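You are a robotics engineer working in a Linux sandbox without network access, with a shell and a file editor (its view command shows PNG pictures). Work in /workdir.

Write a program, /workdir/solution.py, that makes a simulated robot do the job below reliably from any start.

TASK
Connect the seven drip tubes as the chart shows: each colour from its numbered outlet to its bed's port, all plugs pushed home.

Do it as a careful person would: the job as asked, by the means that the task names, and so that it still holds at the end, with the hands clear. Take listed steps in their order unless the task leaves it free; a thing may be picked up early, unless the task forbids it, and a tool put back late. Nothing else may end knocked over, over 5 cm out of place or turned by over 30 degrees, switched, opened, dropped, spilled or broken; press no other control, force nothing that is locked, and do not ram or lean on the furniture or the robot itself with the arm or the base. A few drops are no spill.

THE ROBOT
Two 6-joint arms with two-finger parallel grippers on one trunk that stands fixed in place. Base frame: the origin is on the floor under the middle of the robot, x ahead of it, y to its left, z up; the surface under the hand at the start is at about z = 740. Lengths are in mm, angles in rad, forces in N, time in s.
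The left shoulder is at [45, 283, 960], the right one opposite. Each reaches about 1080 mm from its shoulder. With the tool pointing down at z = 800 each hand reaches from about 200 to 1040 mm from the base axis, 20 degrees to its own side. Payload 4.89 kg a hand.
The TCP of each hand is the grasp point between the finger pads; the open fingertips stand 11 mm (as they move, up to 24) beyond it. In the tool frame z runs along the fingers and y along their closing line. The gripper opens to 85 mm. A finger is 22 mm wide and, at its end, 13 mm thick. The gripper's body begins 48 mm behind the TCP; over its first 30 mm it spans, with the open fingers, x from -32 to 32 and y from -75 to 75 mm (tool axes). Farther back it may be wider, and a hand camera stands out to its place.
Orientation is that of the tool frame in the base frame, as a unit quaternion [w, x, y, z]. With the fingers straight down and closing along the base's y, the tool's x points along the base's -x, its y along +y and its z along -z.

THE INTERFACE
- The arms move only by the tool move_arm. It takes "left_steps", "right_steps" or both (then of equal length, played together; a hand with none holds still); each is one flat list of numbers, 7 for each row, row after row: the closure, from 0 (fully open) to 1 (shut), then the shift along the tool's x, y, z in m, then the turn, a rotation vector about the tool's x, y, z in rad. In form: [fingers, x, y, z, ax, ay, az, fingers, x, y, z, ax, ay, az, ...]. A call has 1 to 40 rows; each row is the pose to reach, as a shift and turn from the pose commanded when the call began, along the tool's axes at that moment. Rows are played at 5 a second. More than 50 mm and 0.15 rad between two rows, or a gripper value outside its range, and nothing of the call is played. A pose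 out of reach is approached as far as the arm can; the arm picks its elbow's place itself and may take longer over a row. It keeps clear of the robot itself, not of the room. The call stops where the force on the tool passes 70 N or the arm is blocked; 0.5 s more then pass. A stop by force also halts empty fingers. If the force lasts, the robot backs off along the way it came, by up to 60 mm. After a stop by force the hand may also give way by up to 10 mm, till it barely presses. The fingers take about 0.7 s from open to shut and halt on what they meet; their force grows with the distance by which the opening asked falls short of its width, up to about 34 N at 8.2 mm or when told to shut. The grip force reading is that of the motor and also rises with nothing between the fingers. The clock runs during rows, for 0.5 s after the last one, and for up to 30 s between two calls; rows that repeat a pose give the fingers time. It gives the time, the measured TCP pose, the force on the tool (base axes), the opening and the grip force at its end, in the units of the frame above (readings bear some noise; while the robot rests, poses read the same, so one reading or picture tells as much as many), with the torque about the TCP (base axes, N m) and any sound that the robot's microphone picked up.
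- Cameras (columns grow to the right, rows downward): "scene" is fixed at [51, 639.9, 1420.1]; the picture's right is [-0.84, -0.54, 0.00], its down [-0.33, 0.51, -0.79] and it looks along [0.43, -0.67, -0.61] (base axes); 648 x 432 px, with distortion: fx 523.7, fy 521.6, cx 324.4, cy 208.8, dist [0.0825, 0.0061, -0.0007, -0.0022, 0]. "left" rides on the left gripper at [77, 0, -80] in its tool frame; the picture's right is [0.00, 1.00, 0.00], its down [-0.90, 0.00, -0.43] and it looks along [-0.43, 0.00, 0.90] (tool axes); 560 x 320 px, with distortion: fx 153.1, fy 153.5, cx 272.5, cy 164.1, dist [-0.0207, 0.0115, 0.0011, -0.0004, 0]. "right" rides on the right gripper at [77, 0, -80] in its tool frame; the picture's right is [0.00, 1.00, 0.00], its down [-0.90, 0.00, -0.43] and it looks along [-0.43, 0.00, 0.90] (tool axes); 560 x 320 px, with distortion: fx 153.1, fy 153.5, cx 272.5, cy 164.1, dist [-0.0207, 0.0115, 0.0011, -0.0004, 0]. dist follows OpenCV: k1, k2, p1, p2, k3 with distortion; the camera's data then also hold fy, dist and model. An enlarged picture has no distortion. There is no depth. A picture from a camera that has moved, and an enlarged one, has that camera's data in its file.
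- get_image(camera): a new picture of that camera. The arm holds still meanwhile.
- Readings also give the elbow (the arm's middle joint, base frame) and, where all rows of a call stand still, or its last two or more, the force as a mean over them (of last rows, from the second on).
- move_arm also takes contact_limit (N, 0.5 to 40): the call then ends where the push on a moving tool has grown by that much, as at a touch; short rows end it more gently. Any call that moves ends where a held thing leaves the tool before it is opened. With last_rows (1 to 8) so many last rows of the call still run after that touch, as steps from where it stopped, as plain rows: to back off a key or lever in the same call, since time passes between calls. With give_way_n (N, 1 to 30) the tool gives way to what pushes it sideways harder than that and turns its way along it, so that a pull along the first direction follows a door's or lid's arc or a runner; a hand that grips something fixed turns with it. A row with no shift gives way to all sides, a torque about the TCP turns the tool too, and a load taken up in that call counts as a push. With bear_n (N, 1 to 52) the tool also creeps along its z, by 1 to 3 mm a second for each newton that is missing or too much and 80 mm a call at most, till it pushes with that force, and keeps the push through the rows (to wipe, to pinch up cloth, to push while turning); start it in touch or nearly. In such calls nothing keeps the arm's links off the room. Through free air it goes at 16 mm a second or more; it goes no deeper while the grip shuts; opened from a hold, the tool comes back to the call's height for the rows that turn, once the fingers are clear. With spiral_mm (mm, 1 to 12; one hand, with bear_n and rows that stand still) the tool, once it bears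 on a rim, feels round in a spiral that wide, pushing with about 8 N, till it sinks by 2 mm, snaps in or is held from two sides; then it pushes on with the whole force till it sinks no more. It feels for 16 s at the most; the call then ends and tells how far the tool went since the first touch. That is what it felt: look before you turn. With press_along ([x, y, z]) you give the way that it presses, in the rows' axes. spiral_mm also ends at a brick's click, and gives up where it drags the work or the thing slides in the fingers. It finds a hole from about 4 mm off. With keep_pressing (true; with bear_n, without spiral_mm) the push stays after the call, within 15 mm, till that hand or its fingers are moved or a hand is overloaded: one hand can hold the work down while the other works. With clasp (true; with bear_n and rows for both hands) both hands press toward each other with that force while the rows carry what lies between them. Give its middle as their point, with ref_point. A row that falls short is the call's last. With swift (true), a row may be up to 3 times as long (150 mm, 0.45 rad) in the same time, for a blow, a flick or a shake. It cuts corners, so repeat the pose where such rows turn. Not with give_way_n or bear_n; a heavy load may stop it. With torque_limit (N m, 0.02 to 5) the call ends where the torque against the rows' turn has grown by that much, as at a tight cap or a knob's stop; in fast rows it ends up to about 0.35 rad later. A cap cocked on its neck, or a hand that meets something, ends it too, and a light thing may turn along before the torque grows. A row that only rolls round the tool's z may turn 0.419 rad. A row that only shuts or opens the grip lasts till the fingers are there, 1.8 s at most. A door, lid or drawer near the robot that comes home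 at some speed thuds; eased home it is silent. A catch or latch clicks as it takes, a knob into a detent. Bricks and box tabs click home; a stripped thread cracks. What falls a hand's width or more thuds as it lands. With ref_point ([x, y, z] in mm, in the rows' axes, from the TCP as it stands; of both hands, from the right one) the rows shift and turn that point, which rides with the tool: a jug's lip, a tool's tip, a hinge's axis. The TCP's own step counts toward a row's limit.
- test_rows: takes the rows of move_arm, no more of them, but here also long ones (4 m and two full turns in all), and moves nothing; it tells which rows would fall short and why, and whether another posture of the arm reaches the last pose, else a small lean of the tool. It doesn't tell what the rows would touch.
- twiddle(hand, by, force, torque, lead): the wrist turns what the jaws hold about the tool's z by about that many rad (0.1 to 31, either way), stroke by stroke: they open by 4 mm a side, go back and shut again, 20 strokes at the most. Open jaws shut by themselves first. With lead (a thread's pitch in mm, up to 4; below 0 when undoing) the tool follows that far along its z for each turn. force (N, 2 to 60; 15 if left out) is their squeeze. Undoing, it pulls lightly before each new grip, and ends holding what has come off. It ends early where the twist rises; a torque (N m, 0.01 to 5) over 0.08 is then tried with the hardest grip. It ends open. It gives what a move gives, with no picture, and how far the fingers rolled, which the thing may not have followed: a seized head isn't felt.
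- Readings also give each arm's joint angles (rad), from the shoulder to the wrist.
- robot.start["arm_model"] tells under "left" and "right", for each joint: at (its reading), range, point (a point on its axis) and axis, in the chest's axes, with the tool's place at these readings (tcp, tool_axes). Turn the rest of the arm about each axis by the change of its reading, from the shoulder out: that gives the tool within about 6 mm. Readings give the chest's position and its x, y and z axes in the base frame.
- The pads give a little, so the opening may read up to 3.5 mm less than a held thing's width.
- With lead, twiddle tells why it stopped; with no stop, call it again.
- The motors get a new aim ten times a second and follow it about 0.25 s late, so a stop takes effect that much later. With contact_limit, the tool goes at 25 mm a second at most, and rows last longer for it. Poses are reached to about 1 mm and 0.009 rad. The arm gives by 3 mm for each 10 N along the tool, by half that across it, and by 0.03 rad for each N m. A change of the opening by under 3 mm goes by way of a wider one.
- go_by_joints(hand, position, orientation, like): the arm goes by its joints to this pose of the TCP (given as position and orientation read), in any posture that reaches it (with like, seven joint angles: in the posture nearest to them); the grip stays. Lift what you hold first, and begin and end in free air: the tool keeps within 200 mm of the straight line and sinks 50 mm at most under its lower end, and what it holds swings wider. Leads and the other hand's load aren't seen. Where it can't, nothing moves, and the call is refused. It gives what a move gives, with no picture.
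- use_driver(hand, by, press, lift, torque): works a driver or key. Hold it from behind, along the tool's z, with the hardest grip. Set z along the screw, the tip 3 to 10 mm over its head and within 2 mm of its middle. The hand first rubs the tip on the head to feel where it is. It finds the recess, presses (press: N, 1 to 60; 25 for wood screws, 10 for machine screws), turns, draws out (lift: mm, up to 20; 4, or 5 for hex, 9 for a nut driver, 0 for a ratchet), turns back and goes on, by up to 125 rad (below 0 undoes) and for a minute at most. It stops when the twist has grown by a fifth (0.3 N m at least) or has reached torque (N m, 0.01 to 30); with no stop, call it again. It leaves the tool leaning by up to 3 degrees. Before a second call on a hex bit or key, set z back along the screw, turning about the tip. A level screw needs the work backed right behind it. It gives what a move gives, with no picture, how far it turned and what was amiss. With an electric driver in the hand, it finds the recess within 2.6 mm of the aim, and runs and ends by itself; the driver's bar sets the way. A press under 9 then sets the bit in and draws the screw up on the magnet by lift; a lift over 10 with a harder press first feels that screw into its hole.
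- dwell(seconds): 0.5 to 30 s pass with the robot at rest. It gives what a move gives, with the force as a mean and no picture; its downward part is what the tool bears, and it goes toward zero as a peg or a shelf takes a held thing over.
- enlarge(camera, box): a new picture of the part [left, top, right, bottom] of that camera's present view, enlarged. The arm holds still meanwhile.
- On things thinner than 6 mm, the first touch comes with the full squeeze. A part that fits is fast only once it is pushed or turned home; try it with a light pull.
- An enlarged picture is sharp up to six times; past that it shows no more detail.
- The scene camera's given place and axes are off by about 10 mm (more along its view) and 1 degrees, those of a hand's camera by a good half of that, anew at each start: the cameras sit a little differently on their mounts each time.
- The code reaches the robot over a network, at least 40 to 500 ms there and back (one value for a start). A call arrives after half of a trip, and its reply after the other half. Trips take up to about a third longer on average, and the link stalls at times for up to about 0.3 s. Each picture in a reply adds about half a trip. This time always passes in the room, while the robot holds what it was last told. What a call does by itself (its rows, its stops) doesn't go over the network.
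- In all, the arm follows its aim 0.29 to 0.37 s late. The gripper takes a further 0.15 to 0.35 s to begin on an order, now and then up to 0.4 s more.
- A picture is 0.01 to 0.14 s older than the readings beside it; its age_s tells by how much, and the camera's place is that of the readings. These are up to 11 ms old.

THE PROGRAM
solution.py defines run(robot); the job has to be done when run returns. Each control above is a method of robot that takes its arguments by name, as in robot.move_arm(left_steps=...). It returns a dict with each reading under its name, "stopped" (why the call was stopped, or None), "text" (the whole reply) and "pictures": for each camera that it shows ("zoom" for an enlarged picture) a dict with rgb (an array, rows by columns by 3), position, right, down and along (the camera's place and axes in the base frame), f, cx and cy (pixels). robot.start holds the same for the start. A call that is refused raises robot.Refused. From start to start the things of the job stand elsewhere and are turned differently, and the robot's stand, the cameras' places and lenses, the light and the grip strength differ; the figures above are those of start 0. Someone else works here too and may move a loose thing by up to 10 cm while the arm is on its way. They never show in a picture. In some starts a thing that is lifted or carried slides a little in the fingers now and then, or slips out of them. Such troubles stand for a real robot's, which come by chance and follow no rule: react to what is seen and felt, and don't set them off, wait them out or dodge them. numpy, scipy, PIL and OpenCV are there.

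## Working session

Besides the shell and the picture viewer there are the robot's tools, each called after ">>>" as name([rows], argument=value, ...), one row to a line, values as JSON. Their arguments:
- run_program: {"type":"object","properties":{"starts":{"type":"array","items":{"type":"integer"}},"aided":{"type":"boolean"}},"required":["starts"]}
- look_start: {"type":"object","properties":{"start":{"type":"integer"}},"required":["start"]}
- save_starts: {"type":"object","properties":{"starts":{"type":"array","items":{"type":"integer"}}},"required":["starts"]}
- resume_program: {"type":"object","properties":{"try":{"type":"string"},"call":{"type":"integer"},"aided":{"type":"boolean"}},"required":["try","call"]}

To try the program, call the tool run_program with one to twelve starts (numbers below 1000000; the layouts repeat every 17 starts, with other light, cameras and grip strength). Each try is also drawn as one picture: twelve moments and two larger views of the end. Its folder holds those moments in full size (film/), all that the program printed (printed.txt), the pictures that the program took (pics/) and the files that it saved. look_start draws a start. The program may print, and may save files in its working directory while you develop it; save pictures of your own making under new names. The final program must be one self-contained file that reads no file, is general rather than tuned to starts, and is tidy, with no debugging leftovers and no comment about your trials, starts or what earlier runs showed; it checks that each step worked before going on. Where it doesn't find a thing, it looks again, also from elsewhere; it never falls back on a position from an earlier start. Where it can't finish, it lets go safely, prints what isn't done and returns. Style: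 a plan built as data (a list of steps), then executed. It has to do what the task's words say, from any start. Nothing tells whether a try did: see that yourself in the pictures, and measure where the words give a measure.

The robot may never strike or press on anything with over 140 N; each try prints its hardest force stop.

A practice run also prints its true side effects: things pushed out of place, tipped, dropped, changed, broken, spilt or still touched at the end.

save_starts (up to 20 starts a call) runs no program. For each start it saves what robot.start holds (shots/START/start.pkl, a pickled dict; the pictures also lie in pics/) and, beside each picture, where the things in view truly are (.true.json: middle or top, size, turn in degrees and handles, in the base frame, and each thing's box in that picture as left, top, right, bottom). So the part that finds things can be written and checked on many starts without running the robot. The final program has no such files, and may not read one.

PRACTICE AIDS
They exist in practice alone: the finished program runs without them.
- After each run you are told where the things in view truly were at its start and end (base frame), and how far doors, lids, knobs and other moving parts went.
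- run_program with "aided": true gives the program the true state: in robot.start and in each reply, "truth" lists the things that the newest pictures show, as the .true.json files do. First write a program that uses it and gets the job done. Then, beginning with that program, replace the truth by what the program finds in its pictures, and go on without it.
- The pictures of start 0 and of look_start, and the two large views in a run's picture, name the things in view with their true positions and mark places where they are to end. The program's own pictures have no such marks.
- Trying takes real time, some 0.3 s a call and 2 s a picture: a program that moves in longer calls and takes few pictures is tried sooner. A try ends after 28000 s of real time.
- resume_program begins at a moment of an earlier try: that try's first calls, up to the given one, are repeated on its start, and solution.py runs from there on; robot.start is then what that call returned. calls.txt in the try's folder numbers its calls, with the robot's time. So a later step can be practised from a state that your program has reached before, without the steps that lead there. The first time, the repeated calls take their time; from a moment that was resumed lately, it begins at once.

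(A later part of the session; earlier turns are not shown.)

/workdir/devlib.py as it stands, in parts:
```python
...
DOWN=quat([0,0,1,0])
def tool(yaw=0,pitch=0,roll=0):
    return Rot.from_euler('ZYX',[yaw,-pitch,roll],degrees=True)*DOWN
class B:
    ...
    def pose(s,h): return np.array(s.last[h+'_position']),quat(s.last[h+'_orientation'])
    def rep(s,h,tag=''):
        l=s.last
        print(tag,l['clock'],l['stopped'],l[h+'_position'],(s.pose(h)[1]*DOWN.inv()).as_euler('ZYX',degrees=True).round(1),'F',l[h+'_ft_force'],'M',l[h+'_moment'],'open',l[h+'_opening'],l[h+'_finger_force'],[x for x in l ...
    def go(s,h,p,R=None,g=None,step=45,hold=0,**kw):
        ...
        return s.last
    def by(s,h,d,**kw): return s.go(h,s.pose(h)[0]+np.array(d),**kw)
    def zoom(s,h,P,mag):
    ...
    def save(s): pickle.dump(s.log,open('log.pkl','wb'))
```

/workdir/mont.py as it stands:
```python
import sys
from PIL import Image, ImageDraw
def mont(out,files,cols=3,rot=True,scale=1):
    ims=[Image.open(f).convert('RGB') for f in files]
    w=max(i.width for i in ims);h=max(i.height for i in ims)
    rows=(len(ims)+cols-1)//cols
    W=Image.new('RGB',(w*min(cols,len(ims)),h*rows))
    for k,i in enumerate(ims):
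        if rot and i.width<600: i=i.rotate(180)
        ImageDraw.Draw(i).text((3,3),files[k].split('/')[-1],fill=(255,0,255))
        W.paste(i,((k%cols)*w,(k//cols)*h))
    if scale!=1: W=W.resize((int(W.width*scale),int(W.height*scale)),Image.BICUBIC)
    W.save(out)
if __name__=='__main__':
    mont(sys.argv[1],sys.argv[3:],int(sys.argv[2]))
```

```bash
cd /workdir; cat >> devlib.py <<'E'
import builtins
_out=open('out.txt','w')
def print(*a): builtins.print(*a,file=_out,flush=True)
E
cat devlib.py > solution.py; cat >> solution.py <<'E'
def run(robot):
    b=B(robot); h='left'
    b.go('right',[450,-400,1050],DOWN)
    b.go(h,[280,130,800],DOWN)
    for g in (0,.4,.6,.7,.84,1):
        b.go(h,[280,130,775],DOWN,g=g,hold=4)
        b.zoom(h,np.array([280,130,760]),2)
        b.go(h,[280,130,745],DOWN,step=2,contact_limit=4)
    b.go(h,[280,130,820],DOWN,g=.6)
    d=np.array([np.cos(np.radians(5)),np.sin(np.radians(5)),0])
    c=np.array([513,136,747.])-8*d
    b.go(h,c+[0,0,70],tool(5),hold=1)
    b.zoom(h,c,4)
    b.go(h,c+[0,0,35],tool(5),hold=1)
    b.zoom(h,c,4)
    b.go(h,c+[0,0,19],tool(5),hold=1,step=5)
    b.zoom(h,c,4)
    b.go(h,b.pose(h)[0],g=1,hold=4)
    b.zoom(h,c,4)
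    b.go(h,[490,89.8,808],tool(0),step=20,hold=1)
    b.zoom(h,[510,89.8,789],4)
    b.zoom(h,[510,89.8,789],1)
    print(b.log[-1]['truth'][:3])
    b.save()
E
```

```text
(no output)
```

>>> run_program(starts=[0], aided=true)

```text
start 0: the program ran to its end; ended at 51 s after 32 calls; force stops 0; side effects: dt red tube b is still touched; picture: runs/005_start0/film.png
truly, at the start (base frame, mm): red drip tube middle [416.0, 104.0, 744.0]; red plug middle [517.0, 88.0, 747.0], turned -85.0 degrees; red plug middle [513.0, 136.0, 747.0], turned -85.0 degrees; blue drip tube middle [385.0, -27.0, 744.0]; blue plug middle [489.0, -44.0, 747.0], turned -85.0 degrees; blue plug middle [474.0, 27.0, 747.0], turned -74.0 degrees; yellow drip tube middle [390.0, 308.0, 744.0]; yellow plug middle [488.0, 294.0, 747.0], turned -91.0 degrees; yellow plug middle [489.0, 342.0, 747.0], turned -91.0 degrees; green drip tube middle [391.0, 175.0, 744.0]; green plug middle [493.0, 184.0, 747.0], turned -71.0 degrees; green plug middle [478.0, 229.0, 747.0], turned -72.0 degrees; orange drip tube middle [268.0, -189.0, 744.0]; orange plug middle [369.0, -176.0, 747.0], turned -96.0 degrees; orange plug middle [364.0, -223.0, 747.0], turned -96.0 degrees; purple drip tube middle [405.0, -137.0, 744.0]
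truly, at the end (base frame, mm): red drip tube middle [405.0, 70.0, 759.0]; red plug middle [505.0, 81.0, 748.0], turned -72.0 degrees; red plug middle [498.0, 89.0, 789.0], turned -90.0 degrees; blue drip tube middle [385.0, -27.0, 744.0]; blue plug middle [489.0, -44.0, 747.0], turned -85.0 degrees; blue plug middle [474.0, 27.0, 747.0], turned -74.0 degrees; yellow drip tube middle [390.0, 308.0, 744.0]; yellow plug middle [488.0, 294.0, 747.0], turned -91.0 degrees; yellow plug middle [489.0, 342.0, 747.0], turned -91.0 degrees; green drip tube middle [391.0, 175.0, 744.0]; green plug middle [493.0, 184.0, 747.0], turned -71.0 degrees; green plug middle [478.0, 229.0, 747.0], turned -72.0 degrees; orange drip tube middle [268.0, -189.0, 744.0]; orange plug middle [369.0, -176.0, 747.0], turned -96.0 degrees; orange plug middle [364.0, -223.0, 747.0], turned -96.0 degrees; purple drip tube middle [405.0, -137.0, 744.0]
```

```bash
cd /workdir; cat runs/005_start0/out.txt; python3 mont.py v/a.png 3 $(ls runs/005_start0/pics/*zoom.png)
```

```text
go 2.1 None [450.0, -401.9, 1050.6] [-0.  -0.1  0.2] F [0.1, -0.4, 0.4] M [0.02, 0.01, -0.01] open 85.4 0.0 []
go 5.0 None [280.1, 130.4, 800.4] [-0.  -0.1  0.1] F [-0.2, -0.1, 0.2] M [0.01, 0.0, 0.0] open 85.3 0.0 []
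go 7.0 None [279.6, 129.1, 775.3] [0. 0. 0.] F [0.6, 0.1, 0.1] M [0.02, 0.03, 0.01] open 85.3 0.1 []
go 11.3 stopped in row 15 (left hand): the force on the tool changed by as much as was asked; the commanded pose now lies on the row's line, as far along as the tool got [280.4, 130.1, 750.8] [0. 0. 0.] F [0.5, -0.4, 0.2] M [0.0, 0.01, -0.01] open 85.3 0.1 ["stopped in row 15 (left hand): the force on the tool changed by as much as was asked; the commanded pose now lies on the row's line, as far along as the tool got"]
go 13.3 None [278.7, 130.5, 776.0] [0. 0. 0.] F [0.9, -0.1, -0.2] M [-0.02, 0.0, 0.01] open 51.4 0.1 []
go 16.5 stopped in row 10 (left hand): the force on the tool changed by as much as was asked; the commanded pose now lies on the row's line, as far along as the tool got [280.1, 130.1, 760.7] [0. 0. 0.] F [0.0, -0.1, -0.2] M [0.0, -0.01, 0.02] open 51.4 0.1 ["stopped in row 10 (left hand): the force on the tool changed by as much as was asked; the commanded pose now lies on the row's line, as far along as the tool got"]
go 18.5 None [279.9, 130.4, 775.1] [0. 0. 0.] F [-0.8, -1.3, 0.3] M [0.02, 0.02, 0.0] open 34.4 0.1 []
go 21.5 stopped in row 9 (left hand): the force on the tool changed by as much as was asked; the commanded pose now lies on the row's line, as far along as the tool got [279.7, 129.4, 763.2] [0. 0. 0.] F [-0.2, -0.1, 0.3] M [-0.01, 0.03, -0.02] open 34.4 0.2 ["stopped in row 9 (left hand): the force on the tool changed by as much as was asked; the commanded pose now lies on the row's line, as far along as the tool got"]
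go 23.5 None [278.9, 130.6, 774.8] [0. 0. 0.] F [0.0, 0.6, 0.2] M [-0.01, -0.01, -0.01] open 25.4 0.1 []
go 26.4 stopped in row 8 (left hand): the force on the tool changed by as much as was asked; the commanded pose now lies on the row's line, as far along as the tool got [280.9, 130.4, 763.9] [0. 0. 0.] F [-0.3, 0.1, 0.7] M [0.04, -0.01, 0.03] open 25.4 0.0 ["stopped in row 8 (left hand): the force on the tool changed by as much as was asked; the commanded pose now lies on the row's line, as far along as the tool got"]
go 28.4 None [279.5, 128.4, 774.5] [0. 0. 0.] F [-0.8, 0.3, -0.2] M [0.02, 0.01, 0.01] open 12.8 0.0 []
go 31.3 stopped in row 8 (left hand): the force on the tool changed by as much as was asked; the commanded pose now lies on the row's line, as far along as the tool got [280.8, 129.9, 764.1] [0. 0. 0.] F [0.1, 0.1, -0.4] M [-0.03, 0.0, 0.02] open 12.8 0.0 ["stopped in row 8 (left hand): the force on the tool changed by as much as was asked; the commanded pose now lies on the row's line, as far along as the tool got"]
go 33.2 None [279.2, 130.3, 774.6] [0. 0. 0.] F [0.2, 0.3, 0.7] M [0.01, -0.03, 0.02] open 0.0 24.3 []
go 36.2 stopped in row 8 (left hand): the force on the tool changed by as much as was asked; the commanded pose now lies on the row's line, as far along as the tool got [279.1, 129.0, 763.9] [0. 0. 0.] F [-0.4, -0.4, -0.6] M [-0.01, 0.0, 0.0] open 0.0 25.0 ["stopped in row 8 (left hand): the force on the tool changed by as much as was asked; the commanded pose now lies on the row's line, as far along as the tool got"]
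go 37.5 None [280.0, 130.5, 820.4] [ 0.   0.  -0.1] F [-0.1, -0.1, 0.4] M [-0.02, 0.01, -0.01] open 34.1 0.0 []
go 40.0 None [503.5, 136.1, 817.2] [4.9 0.2 0. ] F [1.3, -0.4, -0.8] M [-0.01, 0.03, 0.03] open 34.1 0.2 []
go 41.8 None [504.3, 135.1, 781.8] [4.9 0.1 0.1] F [-0.3, 0.3, -0.9] M [-0.02, -0.01, 0.0] open 34.1 0.1 []
go 44.3 None [506.9, 135.7, 765.7] [ 5.2 -0.3 -0.1] F [0.6, -0.4, 0.7] M [0.02, -0.06, -0.01] open 34.1 0.1 []
go 47.3 None [506.7, 135.6, 765.8] [ 5.2 -0.3 -0.1] F [0.1, 0.2, -0.4] M [-0.01, -0.03, -0.02] open 14.4 34.0 []
go 49.8 None [491.5, 89.0, 807.3] [ 0.1  0.2 -0.5] F [-0.1, 0.1, -0.3] M [-0.02, -0.04, 0.0] open 14.4 33.4 []
[{'name': 'red drip tube', 'centre': [405.0, 70.0, 759.0], 'corners': [[340.0, 77.0, 755.0], [347.0, 46.0, 744.0], [486.0, 74.0, 748.0], [477.0, 89.0, 789.0]], 'top_z': 789.0}, {'name': 'red plug', 'centre': [505.0, 81.0, 748.0], 'size': [14.0, 14.0, 41.0], 'yaw': -72.0, 'tilt': 90, 'foot_top_z': [739.0, 757.0]}, {'name': 'red plug', 'centre': [498.0, 89.0, 789.0], 'size': [14.0, 14.0, 41.0], 'yaw': -90.0, 'tilt': 89, 'foot_top_z': [781.0, 796.0]}]
```

View /workdir/v/a.png

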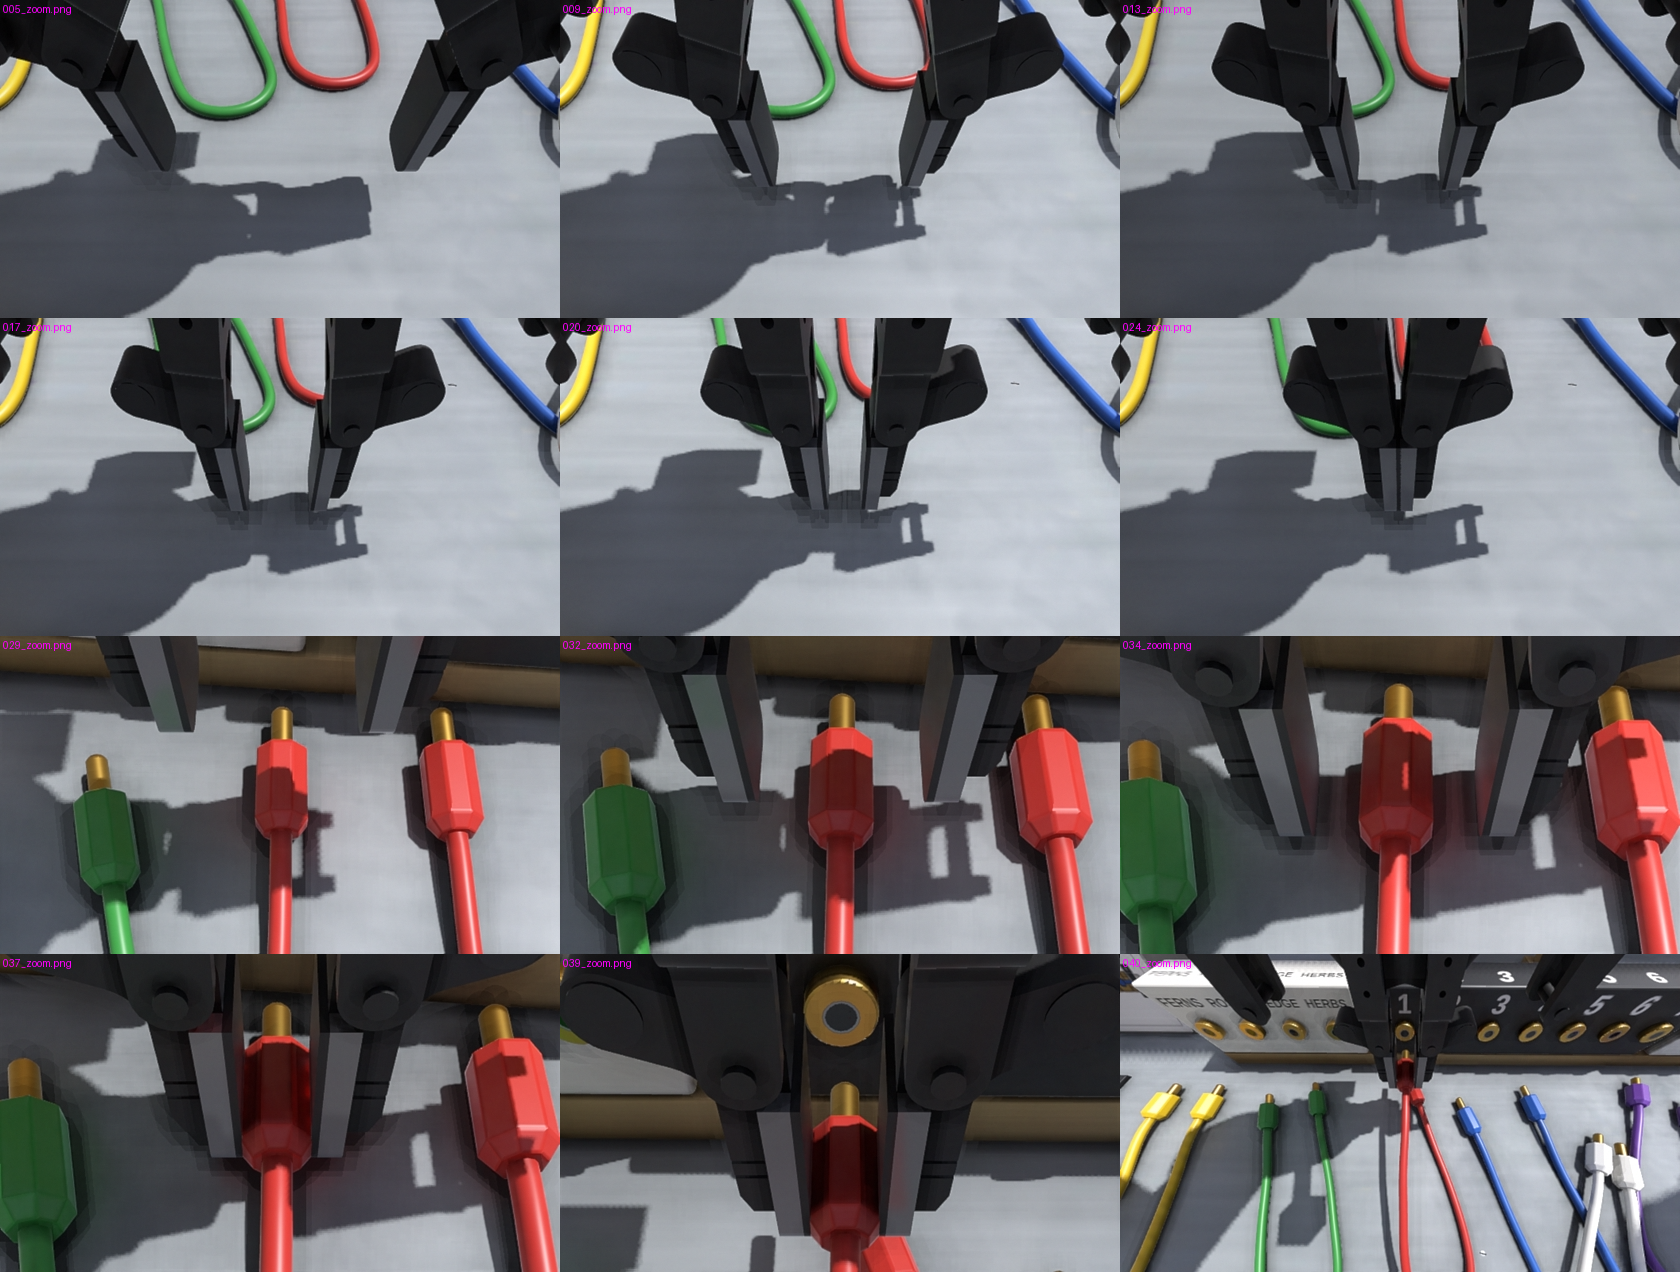

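```bash
cd /workdir; cat devlib.py > solution.py; cat >> solution.py <<'E'
def run(robot):
    b=B(robot); h='left'
    def step(dx,dy=0,dz=0,**kw):
        b.last=robot.move_arm(left_steps=[b.g[h],-dx/1000,dy/1000,-dz/1000,0,0,0]*3,**kw); b.rep(h,f'step {dx}')
    step(17,.6)
    b.zoom(h,[535,89.8,789],5)
    for i in range(12):
        step(2)
        if i%2: 
            b.zoom(h,[535,89.8,789],5); print(b.log[-1]['position'],b.log[-1]['truth'][2])
    for i in range(4):
        step(-2)
    b.zoom(h,[535,89.8,789],5); print(b.log[-1]['position'],b.log[-1]['truth'][2])
    b.g[h]=.7; step(0); step(0,0,40)
    b.zoom(h,[535,89.8,789],3); print(b.log[-1]['position'],b.log[-1]['truth'][:3])
    b.save()
E
```

```text
(no output)
```

>>> resume_program(try="005_start0", call=32, aided=true)

```text
start 0: the program ran to its end; ended at 85 s after 28 calls; force stops 0; side effects: none; picture: runs/006_start0/film.png
truly, at the start (base frame, mm): red drip tube middle [416.0, 104.0, 744.0]; red plug middle [517.0, 88.0, 747.0], turned -85.0 degrees; red plug middle [513.0, 136.0, 747.0], turned -85.0 degrees; blue drip tube middle [385.0, -27.0, 744.0]; blue plug middle [489.0, -44.0, 747.0], turned -85.0 degrees; blue plug middle [474.0, 27.0, 747.0], turned -74.0 degrees; yellow drip tube middle [390.0, 308.0, 744.0]; yellow plug middle [488.0, 294.0, 747.0], turned -91.0 degrees; yellow plug middle [489.0, 342.0, 747.0], turned -91.0 degrees; green drip tube middle [391.0, 175.0, 744.0]; green plug middle [493.0, 184.0, 747.0], turned -71.0 degrees; green plug middle [478.0, 229.0, 747.0], turned -72.0 degrees; orange drip tube middle [268.0, -189.0, 744.0]; orange plug middle [369.0, -176.0, 747.0], turned -96.0 degrees; orange plug middle [364.0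, -223.0, 747.0], turned -96.0 degrees; purple drip tube middle [405.0, -137.0, 744.0]
truly, at the end (base frame, mm): red drip tube middle [431.0, 76.0, 763.0]; red plug middle [525.0, 65.0, 748.0], turned -81.0 degrees; red plug middle [532.0, 90.0, 790.0], turned -90.0 degrees; blue drip tube middle [385.0, -27.0, 744.0]; blue plug middle [489.0, -44.0, 747.0], turned -85.0 degrees; blue plug middle [474.0, 27.0, 747.0], turned -74.0 degrees; yellow drip tube middle [390.0, 308.0, 744.0]; yellow plug middle [488.0, 294.0, 747.0], turned -91.0 degrees; yellow plug middle [489.0, 342.0, 747.0], turned -91.0 degrees; green drip tube middle [391.0, 175.0, 744.0]; green plug middle [493.0, 184.0, 747.0], turned -71.0 degrees; green plug middle [478.0, 229.0, 747.0], turned -72.0 degrees; orange drip tube middle [268.0, -189.0, 744.0]; orange plug middle [369.0, -176.0, 747.0], turned -96.0 degrees; orange plug middle [364.0, -223.0, 747.0], turned -96.0 degrees; purple drip tube middle [405.0, -137.0, 744.0]
```

```bash
cd /workdir; cat runs/006_start0/out.txt; python3 mont.py v/a.png 3 $(ls runs/006_start0/pics/*zoom.png | tail -9)
```

```text
step 17 51.9 None [508.6, 89.0, 806.1] [-0.   0.2 -0.1] F [-1.0, 0.0, 0.1] M [0.01, 0.03, 0.03] open 14.3 33.8 []
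step 2 54.0 None [510.7, 89.3, 806.1] [-0.   0.2 -0.1] F [0.3, 1.2, -0.1] M [0.05, -0.01, 0.03] open 14.3 33.9 []
step 2 55.5 None [513.0, 89.7, 807.1] [-0.   0.2 -0.1] F [-0.4, -1.3, -0.4] M [0.01, 0.02, -0.01] open 14.3 33.7 []
[436.7  89.6 887.3] {'name': 'red plug', 'centre': [518.0, 89.0, 789.0], 'size': [14.0, 14.0, 41.0], 'yaw': -90.0, 'tilt': 89, 'foot_top_z': [782.0, 796.0]}
step 2 57.6 None [515.0, 89.7, 807.5] [-0.   0.2 -0.1] F [0.0, 0.3, -0.1] M [0.01, -0.02, 0.0] open 14.3 33.8 []
step 2 59.1 None [517.0, 89.9, 808.2] [-0.   0.2 -0.1] F [-0.6, 0.6, 1.5] M [0.04, -0.04, 0.04] open 14.3 34.0 []
[440.6  90.2 888.3] {'name': 'red plug', 'centre': [523.0, 90.0, 790.0], 'size': [14.0, 14.0, 41.0], 'yaw': -90.0, 'tilt': 90, 'foot_top_z': [783.0, 797.0]}
step 2 61.1 None [518.4, 90.0, 808.5] [-0.   0.2 -0.1] F [-3.2, -0.3, 3.7] M [-0.01, 0.0, -0.02] open 14.3 33.2 []
step 2 62.8 None [518.9, 90.2, 808.4] [-0.1  0.3 -0.1] F [-4.9, -0.9, 1.4] M [0.02, 0.0, 0.02] open 14.3 33.7 []
[442.9  90.2 888.8] {'name': 'red plug', 'centre': [524.0, 90.0, 790.0], 'size': [14.0, 14.0, 41.0], 'yaw': -90.0, 'tilt': 89, 'foot_top_z': [783.0, 798.0]}
step 2 64.8 None [521.3, 90.0, 808.4] [-0.1  0.3 -0.1] F [-3.4, 0.0, 1.1] M [-0.01, 0.03, -0.01] open 14.3 33.6 []
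step 2 66.4 None [522.3, 90.3, 808.5] [-0.2  0.5 -0.2] F [-5.4, -3.8, 2.1] M [-0.06, 0.05, -0.05] open 14.3 34.1 []
[446.3  90.5 888.9] {'name': 'red plug', 'centre': [527.0, 90.0, 790.0], 'size': [14.0, 14.0, 41.0], 'yaw': -90.0, 'tilt': 89, 'foot_top_z': [783.0, 798.0]}
step 2 68.4 None [523.2, 90.2, 808.4] [-0.1  0.5 -0.1] F [-9.0, -1.6, 5.0] M [-0.01, 0.03, -0.01] open 14.3 34.1 []
step 2 70.0 None [525.4, 90.2, 808.5] [-0.2  0.5 -0.2] F [-9.5, -3.5, 3.7] M [-0.05, 0.05, -0.13] open 14.3 33.0 []
[449.6  90.8 888.9] {'name': 'red plug', 'centre': [531.0, 90.0, 790.0], 'size': [14.0, 14.0, 41.0], 'yaw': -90.0, 'tilt': 89, 'foot_top_z': [783.0, 798.0]}
step 2 72.0 None [526.2, 90.1, 808.3] [-0.   0.5 -0.2] F [-13.9, -1.4, 6.1] M [-0.07, -0.06, 0.03] open 14.3 33.7 []
step 2 73.6 None [526.3, 90.1, 808.3] [-0.   0.3 -0.2] F [-20.7, -1.2, 7.6] M [-0.02, -0.17, 0.07] open 14.3 34.6 []
[450.3  90.2 888.5] {'name': 'red plug', 'centre': [532.0, 90.0, 790.0], 'size': [14.0, 14.0, 41.0], 'yaw': -90.0, 'tilt': 89, 'foot_top_z': [783.0, 798.0]}
step -2 75.6 None [526.3, 90.1, 808.3] [-0.   0.3 -0.2] F [-14.1, -0.6, 4.7] M [-0.08, -0.17, 0.1] open 14.3 33.4 []
step -2 77.2 None [526.3, 90.1, 808.3] [-0.   0.3 -0.2] F [-9.2, -0.9, 5.4] M [-0.01, -0.12, 0.05] open 14.3 34.1 []
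step -2 78.8 None [526.2, 90.1, 808.3] [-0.1  0.2 -0.2] F [-2.4, -1.9, 3.1] M [-0.02, -0.03, -0.05] open 14.3 33.7 []
step -2 80.4 None [526.2, 90.1, 808.2] [-0.1 -0.  -0.2] F [4.6, -1.7, -0.8] M [-0.01, -0.1, -0.02] open 14.3 33.6 []
[449.8  90.4 888.2] {'name': 'red plug', 'centre': [532.0, 90.0, 790.0], 'size': [14.0, 14.0, 41.0], 'yaw': -90.0, 'tilt': 90, 'foot_top_z': [783.0, 797.0]}
step 0 83.2 None [526.2, 90.1, 808.2] [-0.1 -0.  -0.2] F [0.3, -0.1, 0.5] M [0.01, 0.0, -0.01] open 25.1 0.1 []
step 0 84.8 None [524.2, 90.3, 847.2] [-0.1 -0.  -0.2] F [0.0, -0.2, 0.0] M [-0.04, -0.04, -0.01] open 25.1 0.1 []
[447.7  90.7 926.8] [{'name': 'red drip tube', 'centre': [431.0, 76.0, 763.0], 'corners': [[365.0, 64.0, 754.0], [505.0, 61.0, 748.0], [511.0, 90.0, 790.0], [370.0, 96.0, 765.0]], 'top_z': 790.0}, {'name': 'red plug', 'centre': [525.0, 65.0, 748.0], 'size': [14.0, 14.0, 41.0], 'yaw': -81.0, 'tilt': 89, 'foot_top_z': [738.0, 757.0]}, {'name': 'red plug', 'centre': [532.0, 90.0, 790.0], 'size': [14.0, 14.0, 41.0], 'yaw': -90.0, 'tilt': 90, 'foot_top_z': [783.0, 797.0]}]
```

View /workdir/v/a.png

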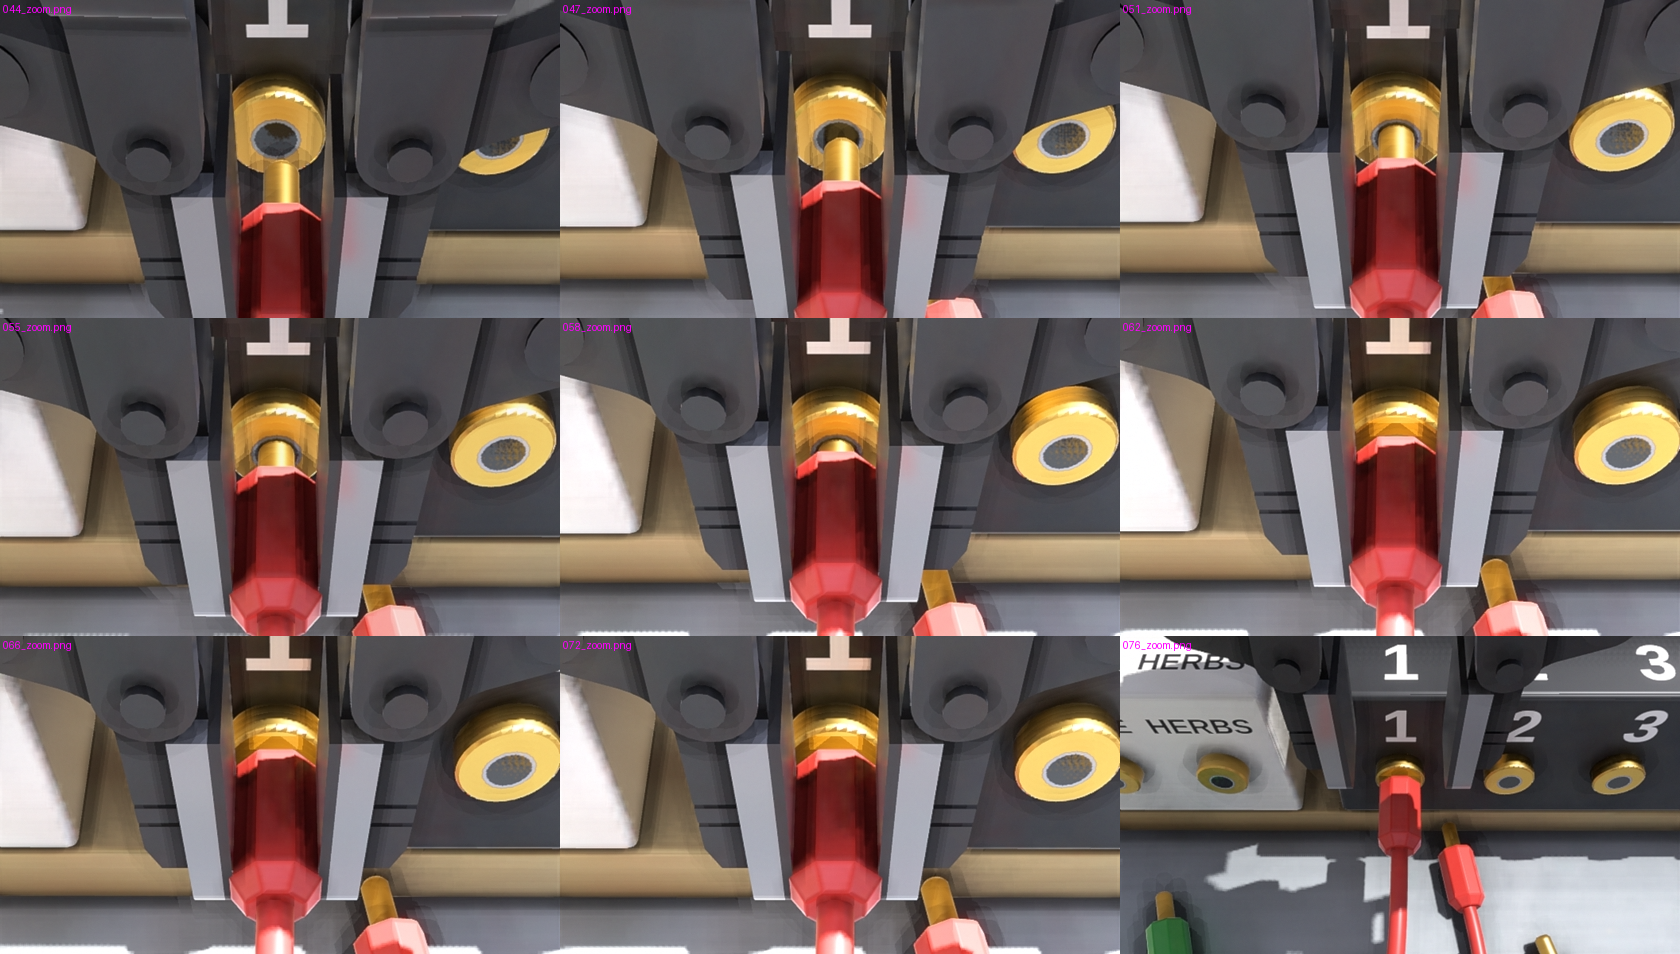

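```bash
cd /workdir; cat >> devlib.py <<'E'
def tr(r,name):
    return [(t['centre'],t.get('yaw'),t.get('tilt'),t.get('corners','')) for t in r['truth'] if t['name'].startswith(name)]
E
cat devlib.py > solution.py; cat >> solution.py <<'E'
def run(robot):
    b=B(robot); h='left'
    b.go('right',[400,-230,880],Rot.from_euler('z',90,degrees=True)*tool(0,50))
    def look(tag):
        r=robot.enlarge(camera='right',box=[100,20,460,224]); print(tag,tr(r,'red'))
    for p,R in (([440,90,830],tool()),([440,90,880],tool()),([440,90,940],tool()),([440,90,1000],tool()),([440,90,1080],tool()),([440,90,940],tool()),([440,90,850],tool()),([440,90,790],tool()),([440,190,790],tool()),([440,90,790],tool()),([440,90,808],tool(0,0,-45)),([440,90,808],tool(0,0,45))):
        b.go(h,p,R,step=20,hold=3); look(p)
E
```

```text
(no output)
```

>>> resume_program(try="005_start0", call=32, aided=true)

```text
start 0: the program ran to its end; ended at 92 s after 25 calls; force stops 0; side effects: dt red tube b is still touched; picture: runs/007_start0/film.png
truly, at the start (base frame, mm): red drip tube middle [416.0, 104.0, 744.0]; red plug middle [517.0, 88.0, 747.0], turned -85.0 degrees; red plug middle [513.0, 136.0, 747.0], turned -85.0 degrees; blue drip tube middle [385.0, -27.0, 744.0]; blue plug middle [489.0, -44.0, 747.0], turned -85.0 degrees; blue plug middle [474.0, 27.0, 747.0], turned -74.0 degrees; yellow drip tube middle [390.0, 308.0, 744.0]; yellow plug middle [488.0, 294.0, 747.0], turned -91.0 degrees; yellow plug middle [489.0, 342.0, 747.0], turned -91.0 degrees; green drip tube middle [391.0, 175.0, 744.0]; green plug middle [493.0, 184.0, 747.0], turned -71.0 degrees; green plug middle [478.0, 229.0, 747.0], turned -72.0 degrees; orange drip tube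 middle [268.0, -189.0, 744.0]; orange plug middle [369.0, -176.0, 747.0], turned -96.0 degrees; orange plug middle [364.0, -223.0, 747.0], turned -96.0 degrees; purple drip tube middle [405.0, -137.0, 744.0]
truly, at the end (base frame, mm): red drip tube middle [349.0, 80.0, 765.0]; red plug middle [450.0, 48.0, 747.0], turned -94.0 degrees; red plug middle [446.0, 103.0, 795.0], turned -90.0 degrees; blue drip tube middle [385.0, -28.0, 744.0]; blue plug middle [489.0, -44.0, 747.0], turned -85.0 degrees; blue plug middle [476.0, 23.0, 747.0], turned -75.0 degrees; yellow drip tube middle [390.0, 308.0, 744.0]; yellow plug middle [488.0, 294.0, 747.0], turned -91.0 degrees; yellow plug middle [489.0, 342.0, 747.0], turned -91.0 degrees; green drip tube middle [391.0, 175.0, 744.0]; green plug middle [493.0, 184.0, 747.0], turned -71.0 degrees; green plug middle [478.0, 229.0, 747.0], turned -72.0 degrees; orange drip tube middle [268.0, -189.0, 744.0]; orange plug middle [369.0, -176.0, 747.0], turned -96.0 degrees; orange plug middle [364.0, -223.0, 747.0], turned -96.0 degrees; purple drip tube middle [405.0, -137.0, 744.0]
```

```bash
cd /workdir; grep -v ^go runs/007_start0/out.txt | tr -d ' ' | sed 's/\.0//g'; python3 mont.py v/a.png 3 $(ls runs/007_start0/pics/*zoom.png | tail -12)
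```

```text
[440,90,830][([353,69,773],None,None,[[290,84,772],[292,53,758],[434,49,750],[426,90,812]]),([454,50,748],-90,85,''),([447,91,811],-90,90,'')]
[440,90,880][([345,70,814],None,None,[[284,59,806],[418,43,758],[424,89,862],[286,88,824]]),([436,43,750],-107,67,''),([444,89,862],-90,90,'')]
[440,90,940][([339,77,862],None,None,[[280,74,861],[386,39,771],[426,92,923],[283,96,879]]),([400,36,756],-139,43,''),([446,92,923],-90,90,'')]
[440,90,1000][([336,79,903],None,None,[[285,80,893],[363,39,790],[424,89,982],[288,101,921]]),([372,35,772],-166,28,''),([445,89,982],-90,90,'')]
[440,90,1080][([338,81,985],None,None,[[287,81,976],[365,43,871],[427,90,1063],[290,102,1004]]),([374,39,853],-163,27,''),([447,90,1062],-90,90,'')]
[440,90,940][([335,74,864],None,None,[[279,69,859],[378,33,772],[424,90,923],[280,95,882]]),([391,29,757],-139,42,''),([445,90,922],-90,90,'')]
[440,90,850][([339,75,799],None,None,[[274,76,796],[402,30,756],[425,90,834],[285,105,810]]),([421,25,749],-113,72,''),([446,90,833],-90,90,'')]
[440,90,790][([342,73,752],None,None,[[277,67,743],[415,33,748],[424,90,771],[283,100,749]]),([435,29,748],-100,90,''),([444,91,771],-90,90,'')]
[440,190,790][([342,156,752],None,None,[[279,151,743],[407,87,747],[426,191,772],[285,185,748]]),([425,77,747],-118,90,''),([446,191,771],-90,90,'')]
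[440,90,790][([348,73,752],None,None,[[285,87,749],[285,54,743],[426,65,748],[425,89,772]]),([447,69,748],-79,90,''),([446,89,772],-90,90,'')]
[440,90,808][([350,57,776],None,None,[[286,64,769],[290,33,781],[426,58,755],[425,77,796]]),([445,63,749],-70,73,''),([445,77,795],-90,90,'')]
[440,90,808][([349,80,765],None,None,[[283,73,752],[429,50,747],[425,103,795],[286,93,771]]),([450,48,747],-94,90,''),([446,103,795],-90,90,'')]
```

View /workdir/v/a.png

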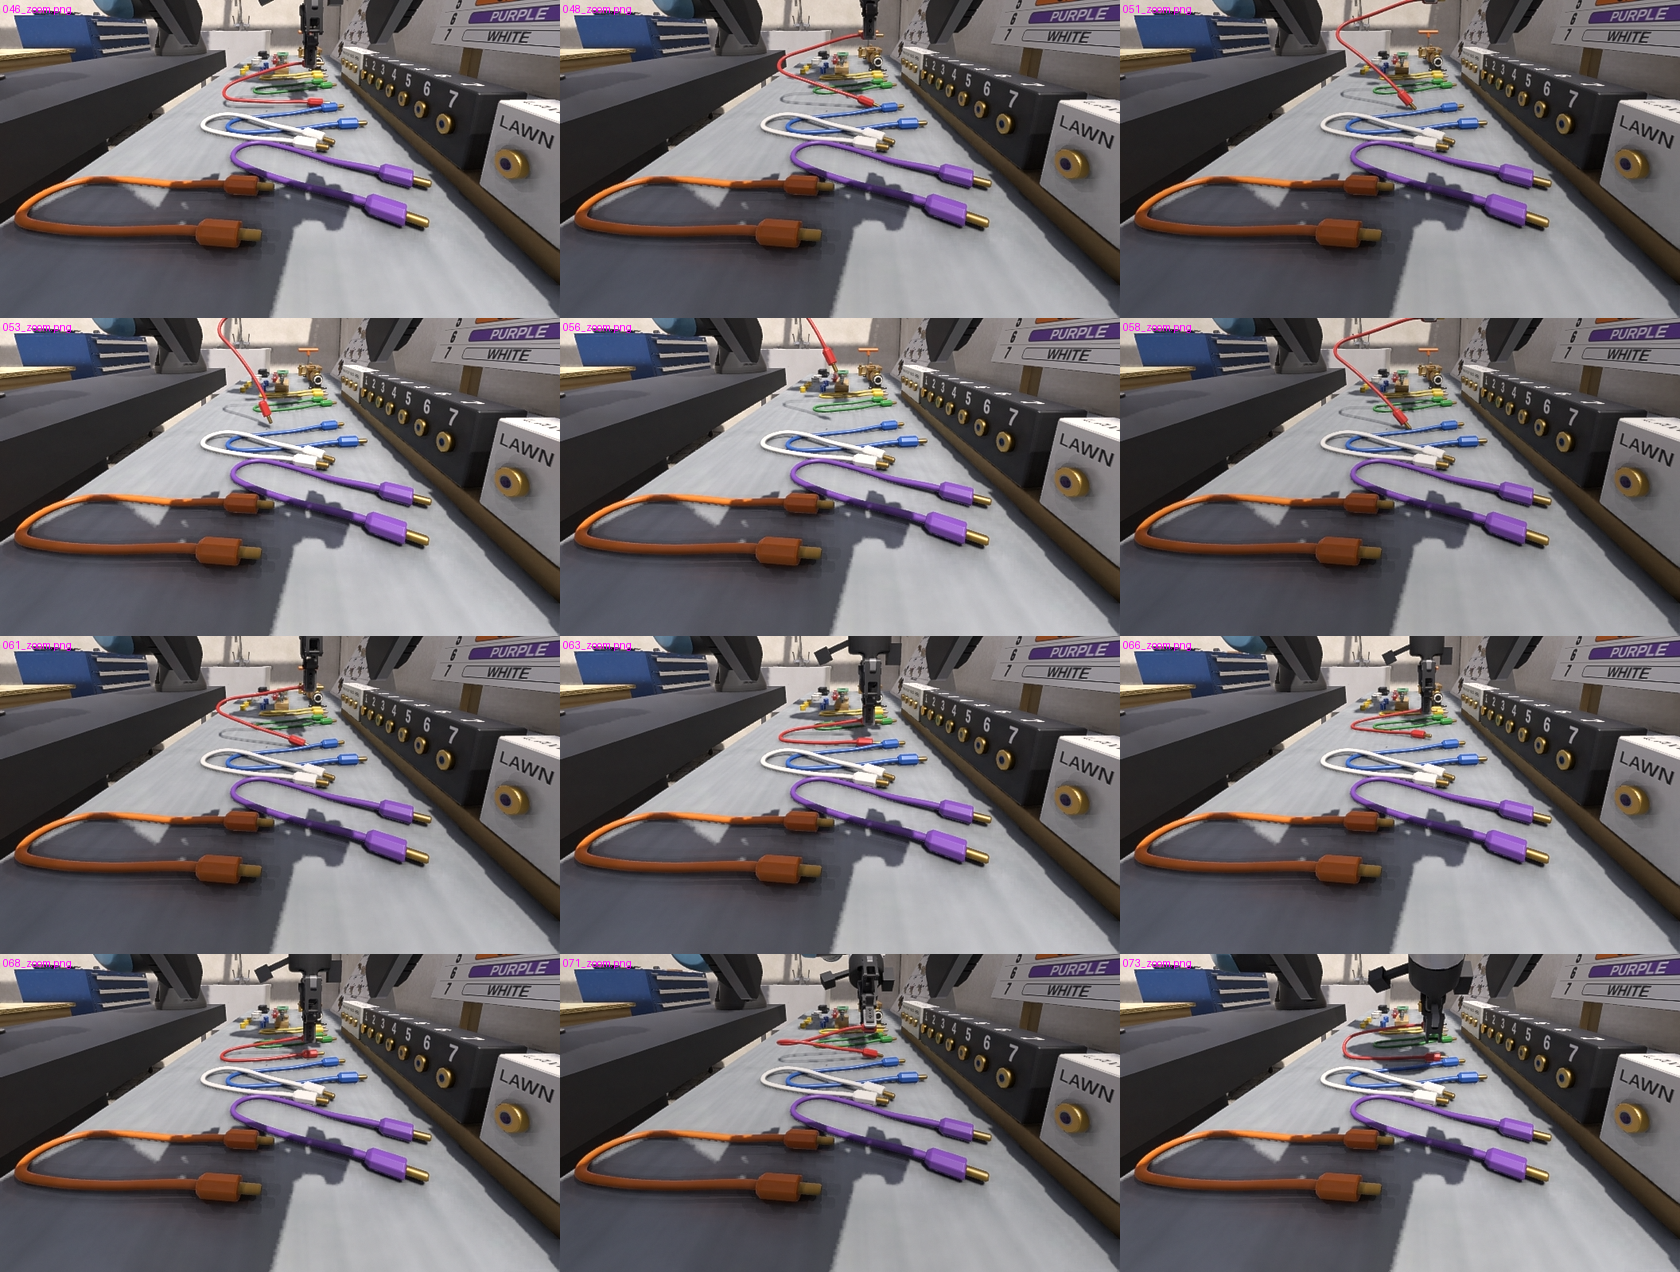

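```bash
cd /workdir; python3 - <<'E'
s=open('devlib.py').read()
s=s.replace("    def by(s,h","""    def go2(s,t,step=45,hold=0,**kw):
        D={};n=1
        for h,(p,R) in t.items():
            p0,R0=s.pose(h)
            d=R0.inv().apply(np.array(p)-p0); w=(R0.inv()*R).as_rotvec(); D[h]=d,w
            n=int(max(n,np.ceil(np.linalg.norm(d)/step),np.ceil(np.linalg.norm(w)/.14)))
        a={h+'_steps':[float(x) for i in list(range(1,n+1))+[n]*hold for x in (s.g[h],*(d*i/n/1000),*(w*i/n))] for h,(d,w) in D.items()}
        s.last=s.r.move_arm(**a,**kw)
        for h in t: s.rep(h,'go2 '+h)
    def box(s,h,box):
        r=s.r.enlarge(camera=h,box=box)
        pic=dict(r['pictures']['zoom']); pic['tcp']=s.pose(h)[0]; pic['q']=s.last[h+'_orientation']; pic['hand']=h; pic['truth']=r.get('truth'); pic['opening']=s.last[h+'_opening']
        s.log.append(pic); return pic
    def by(s,h""")
open('devlib.py','w').write(s)
E
cat devlib.py > solution.py; cat >> solution.py <<'E'
def run(robot):
    b=B(robot)
    b.go2({'left':([400,220,980],tool(0,15)),'right':([400,-180,980],tool(0,15))},hold=1)
    for h in('left','right'):
        b.box(h,[115,30,435,212])
    b.save()
E
```

```text
(no output)
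```

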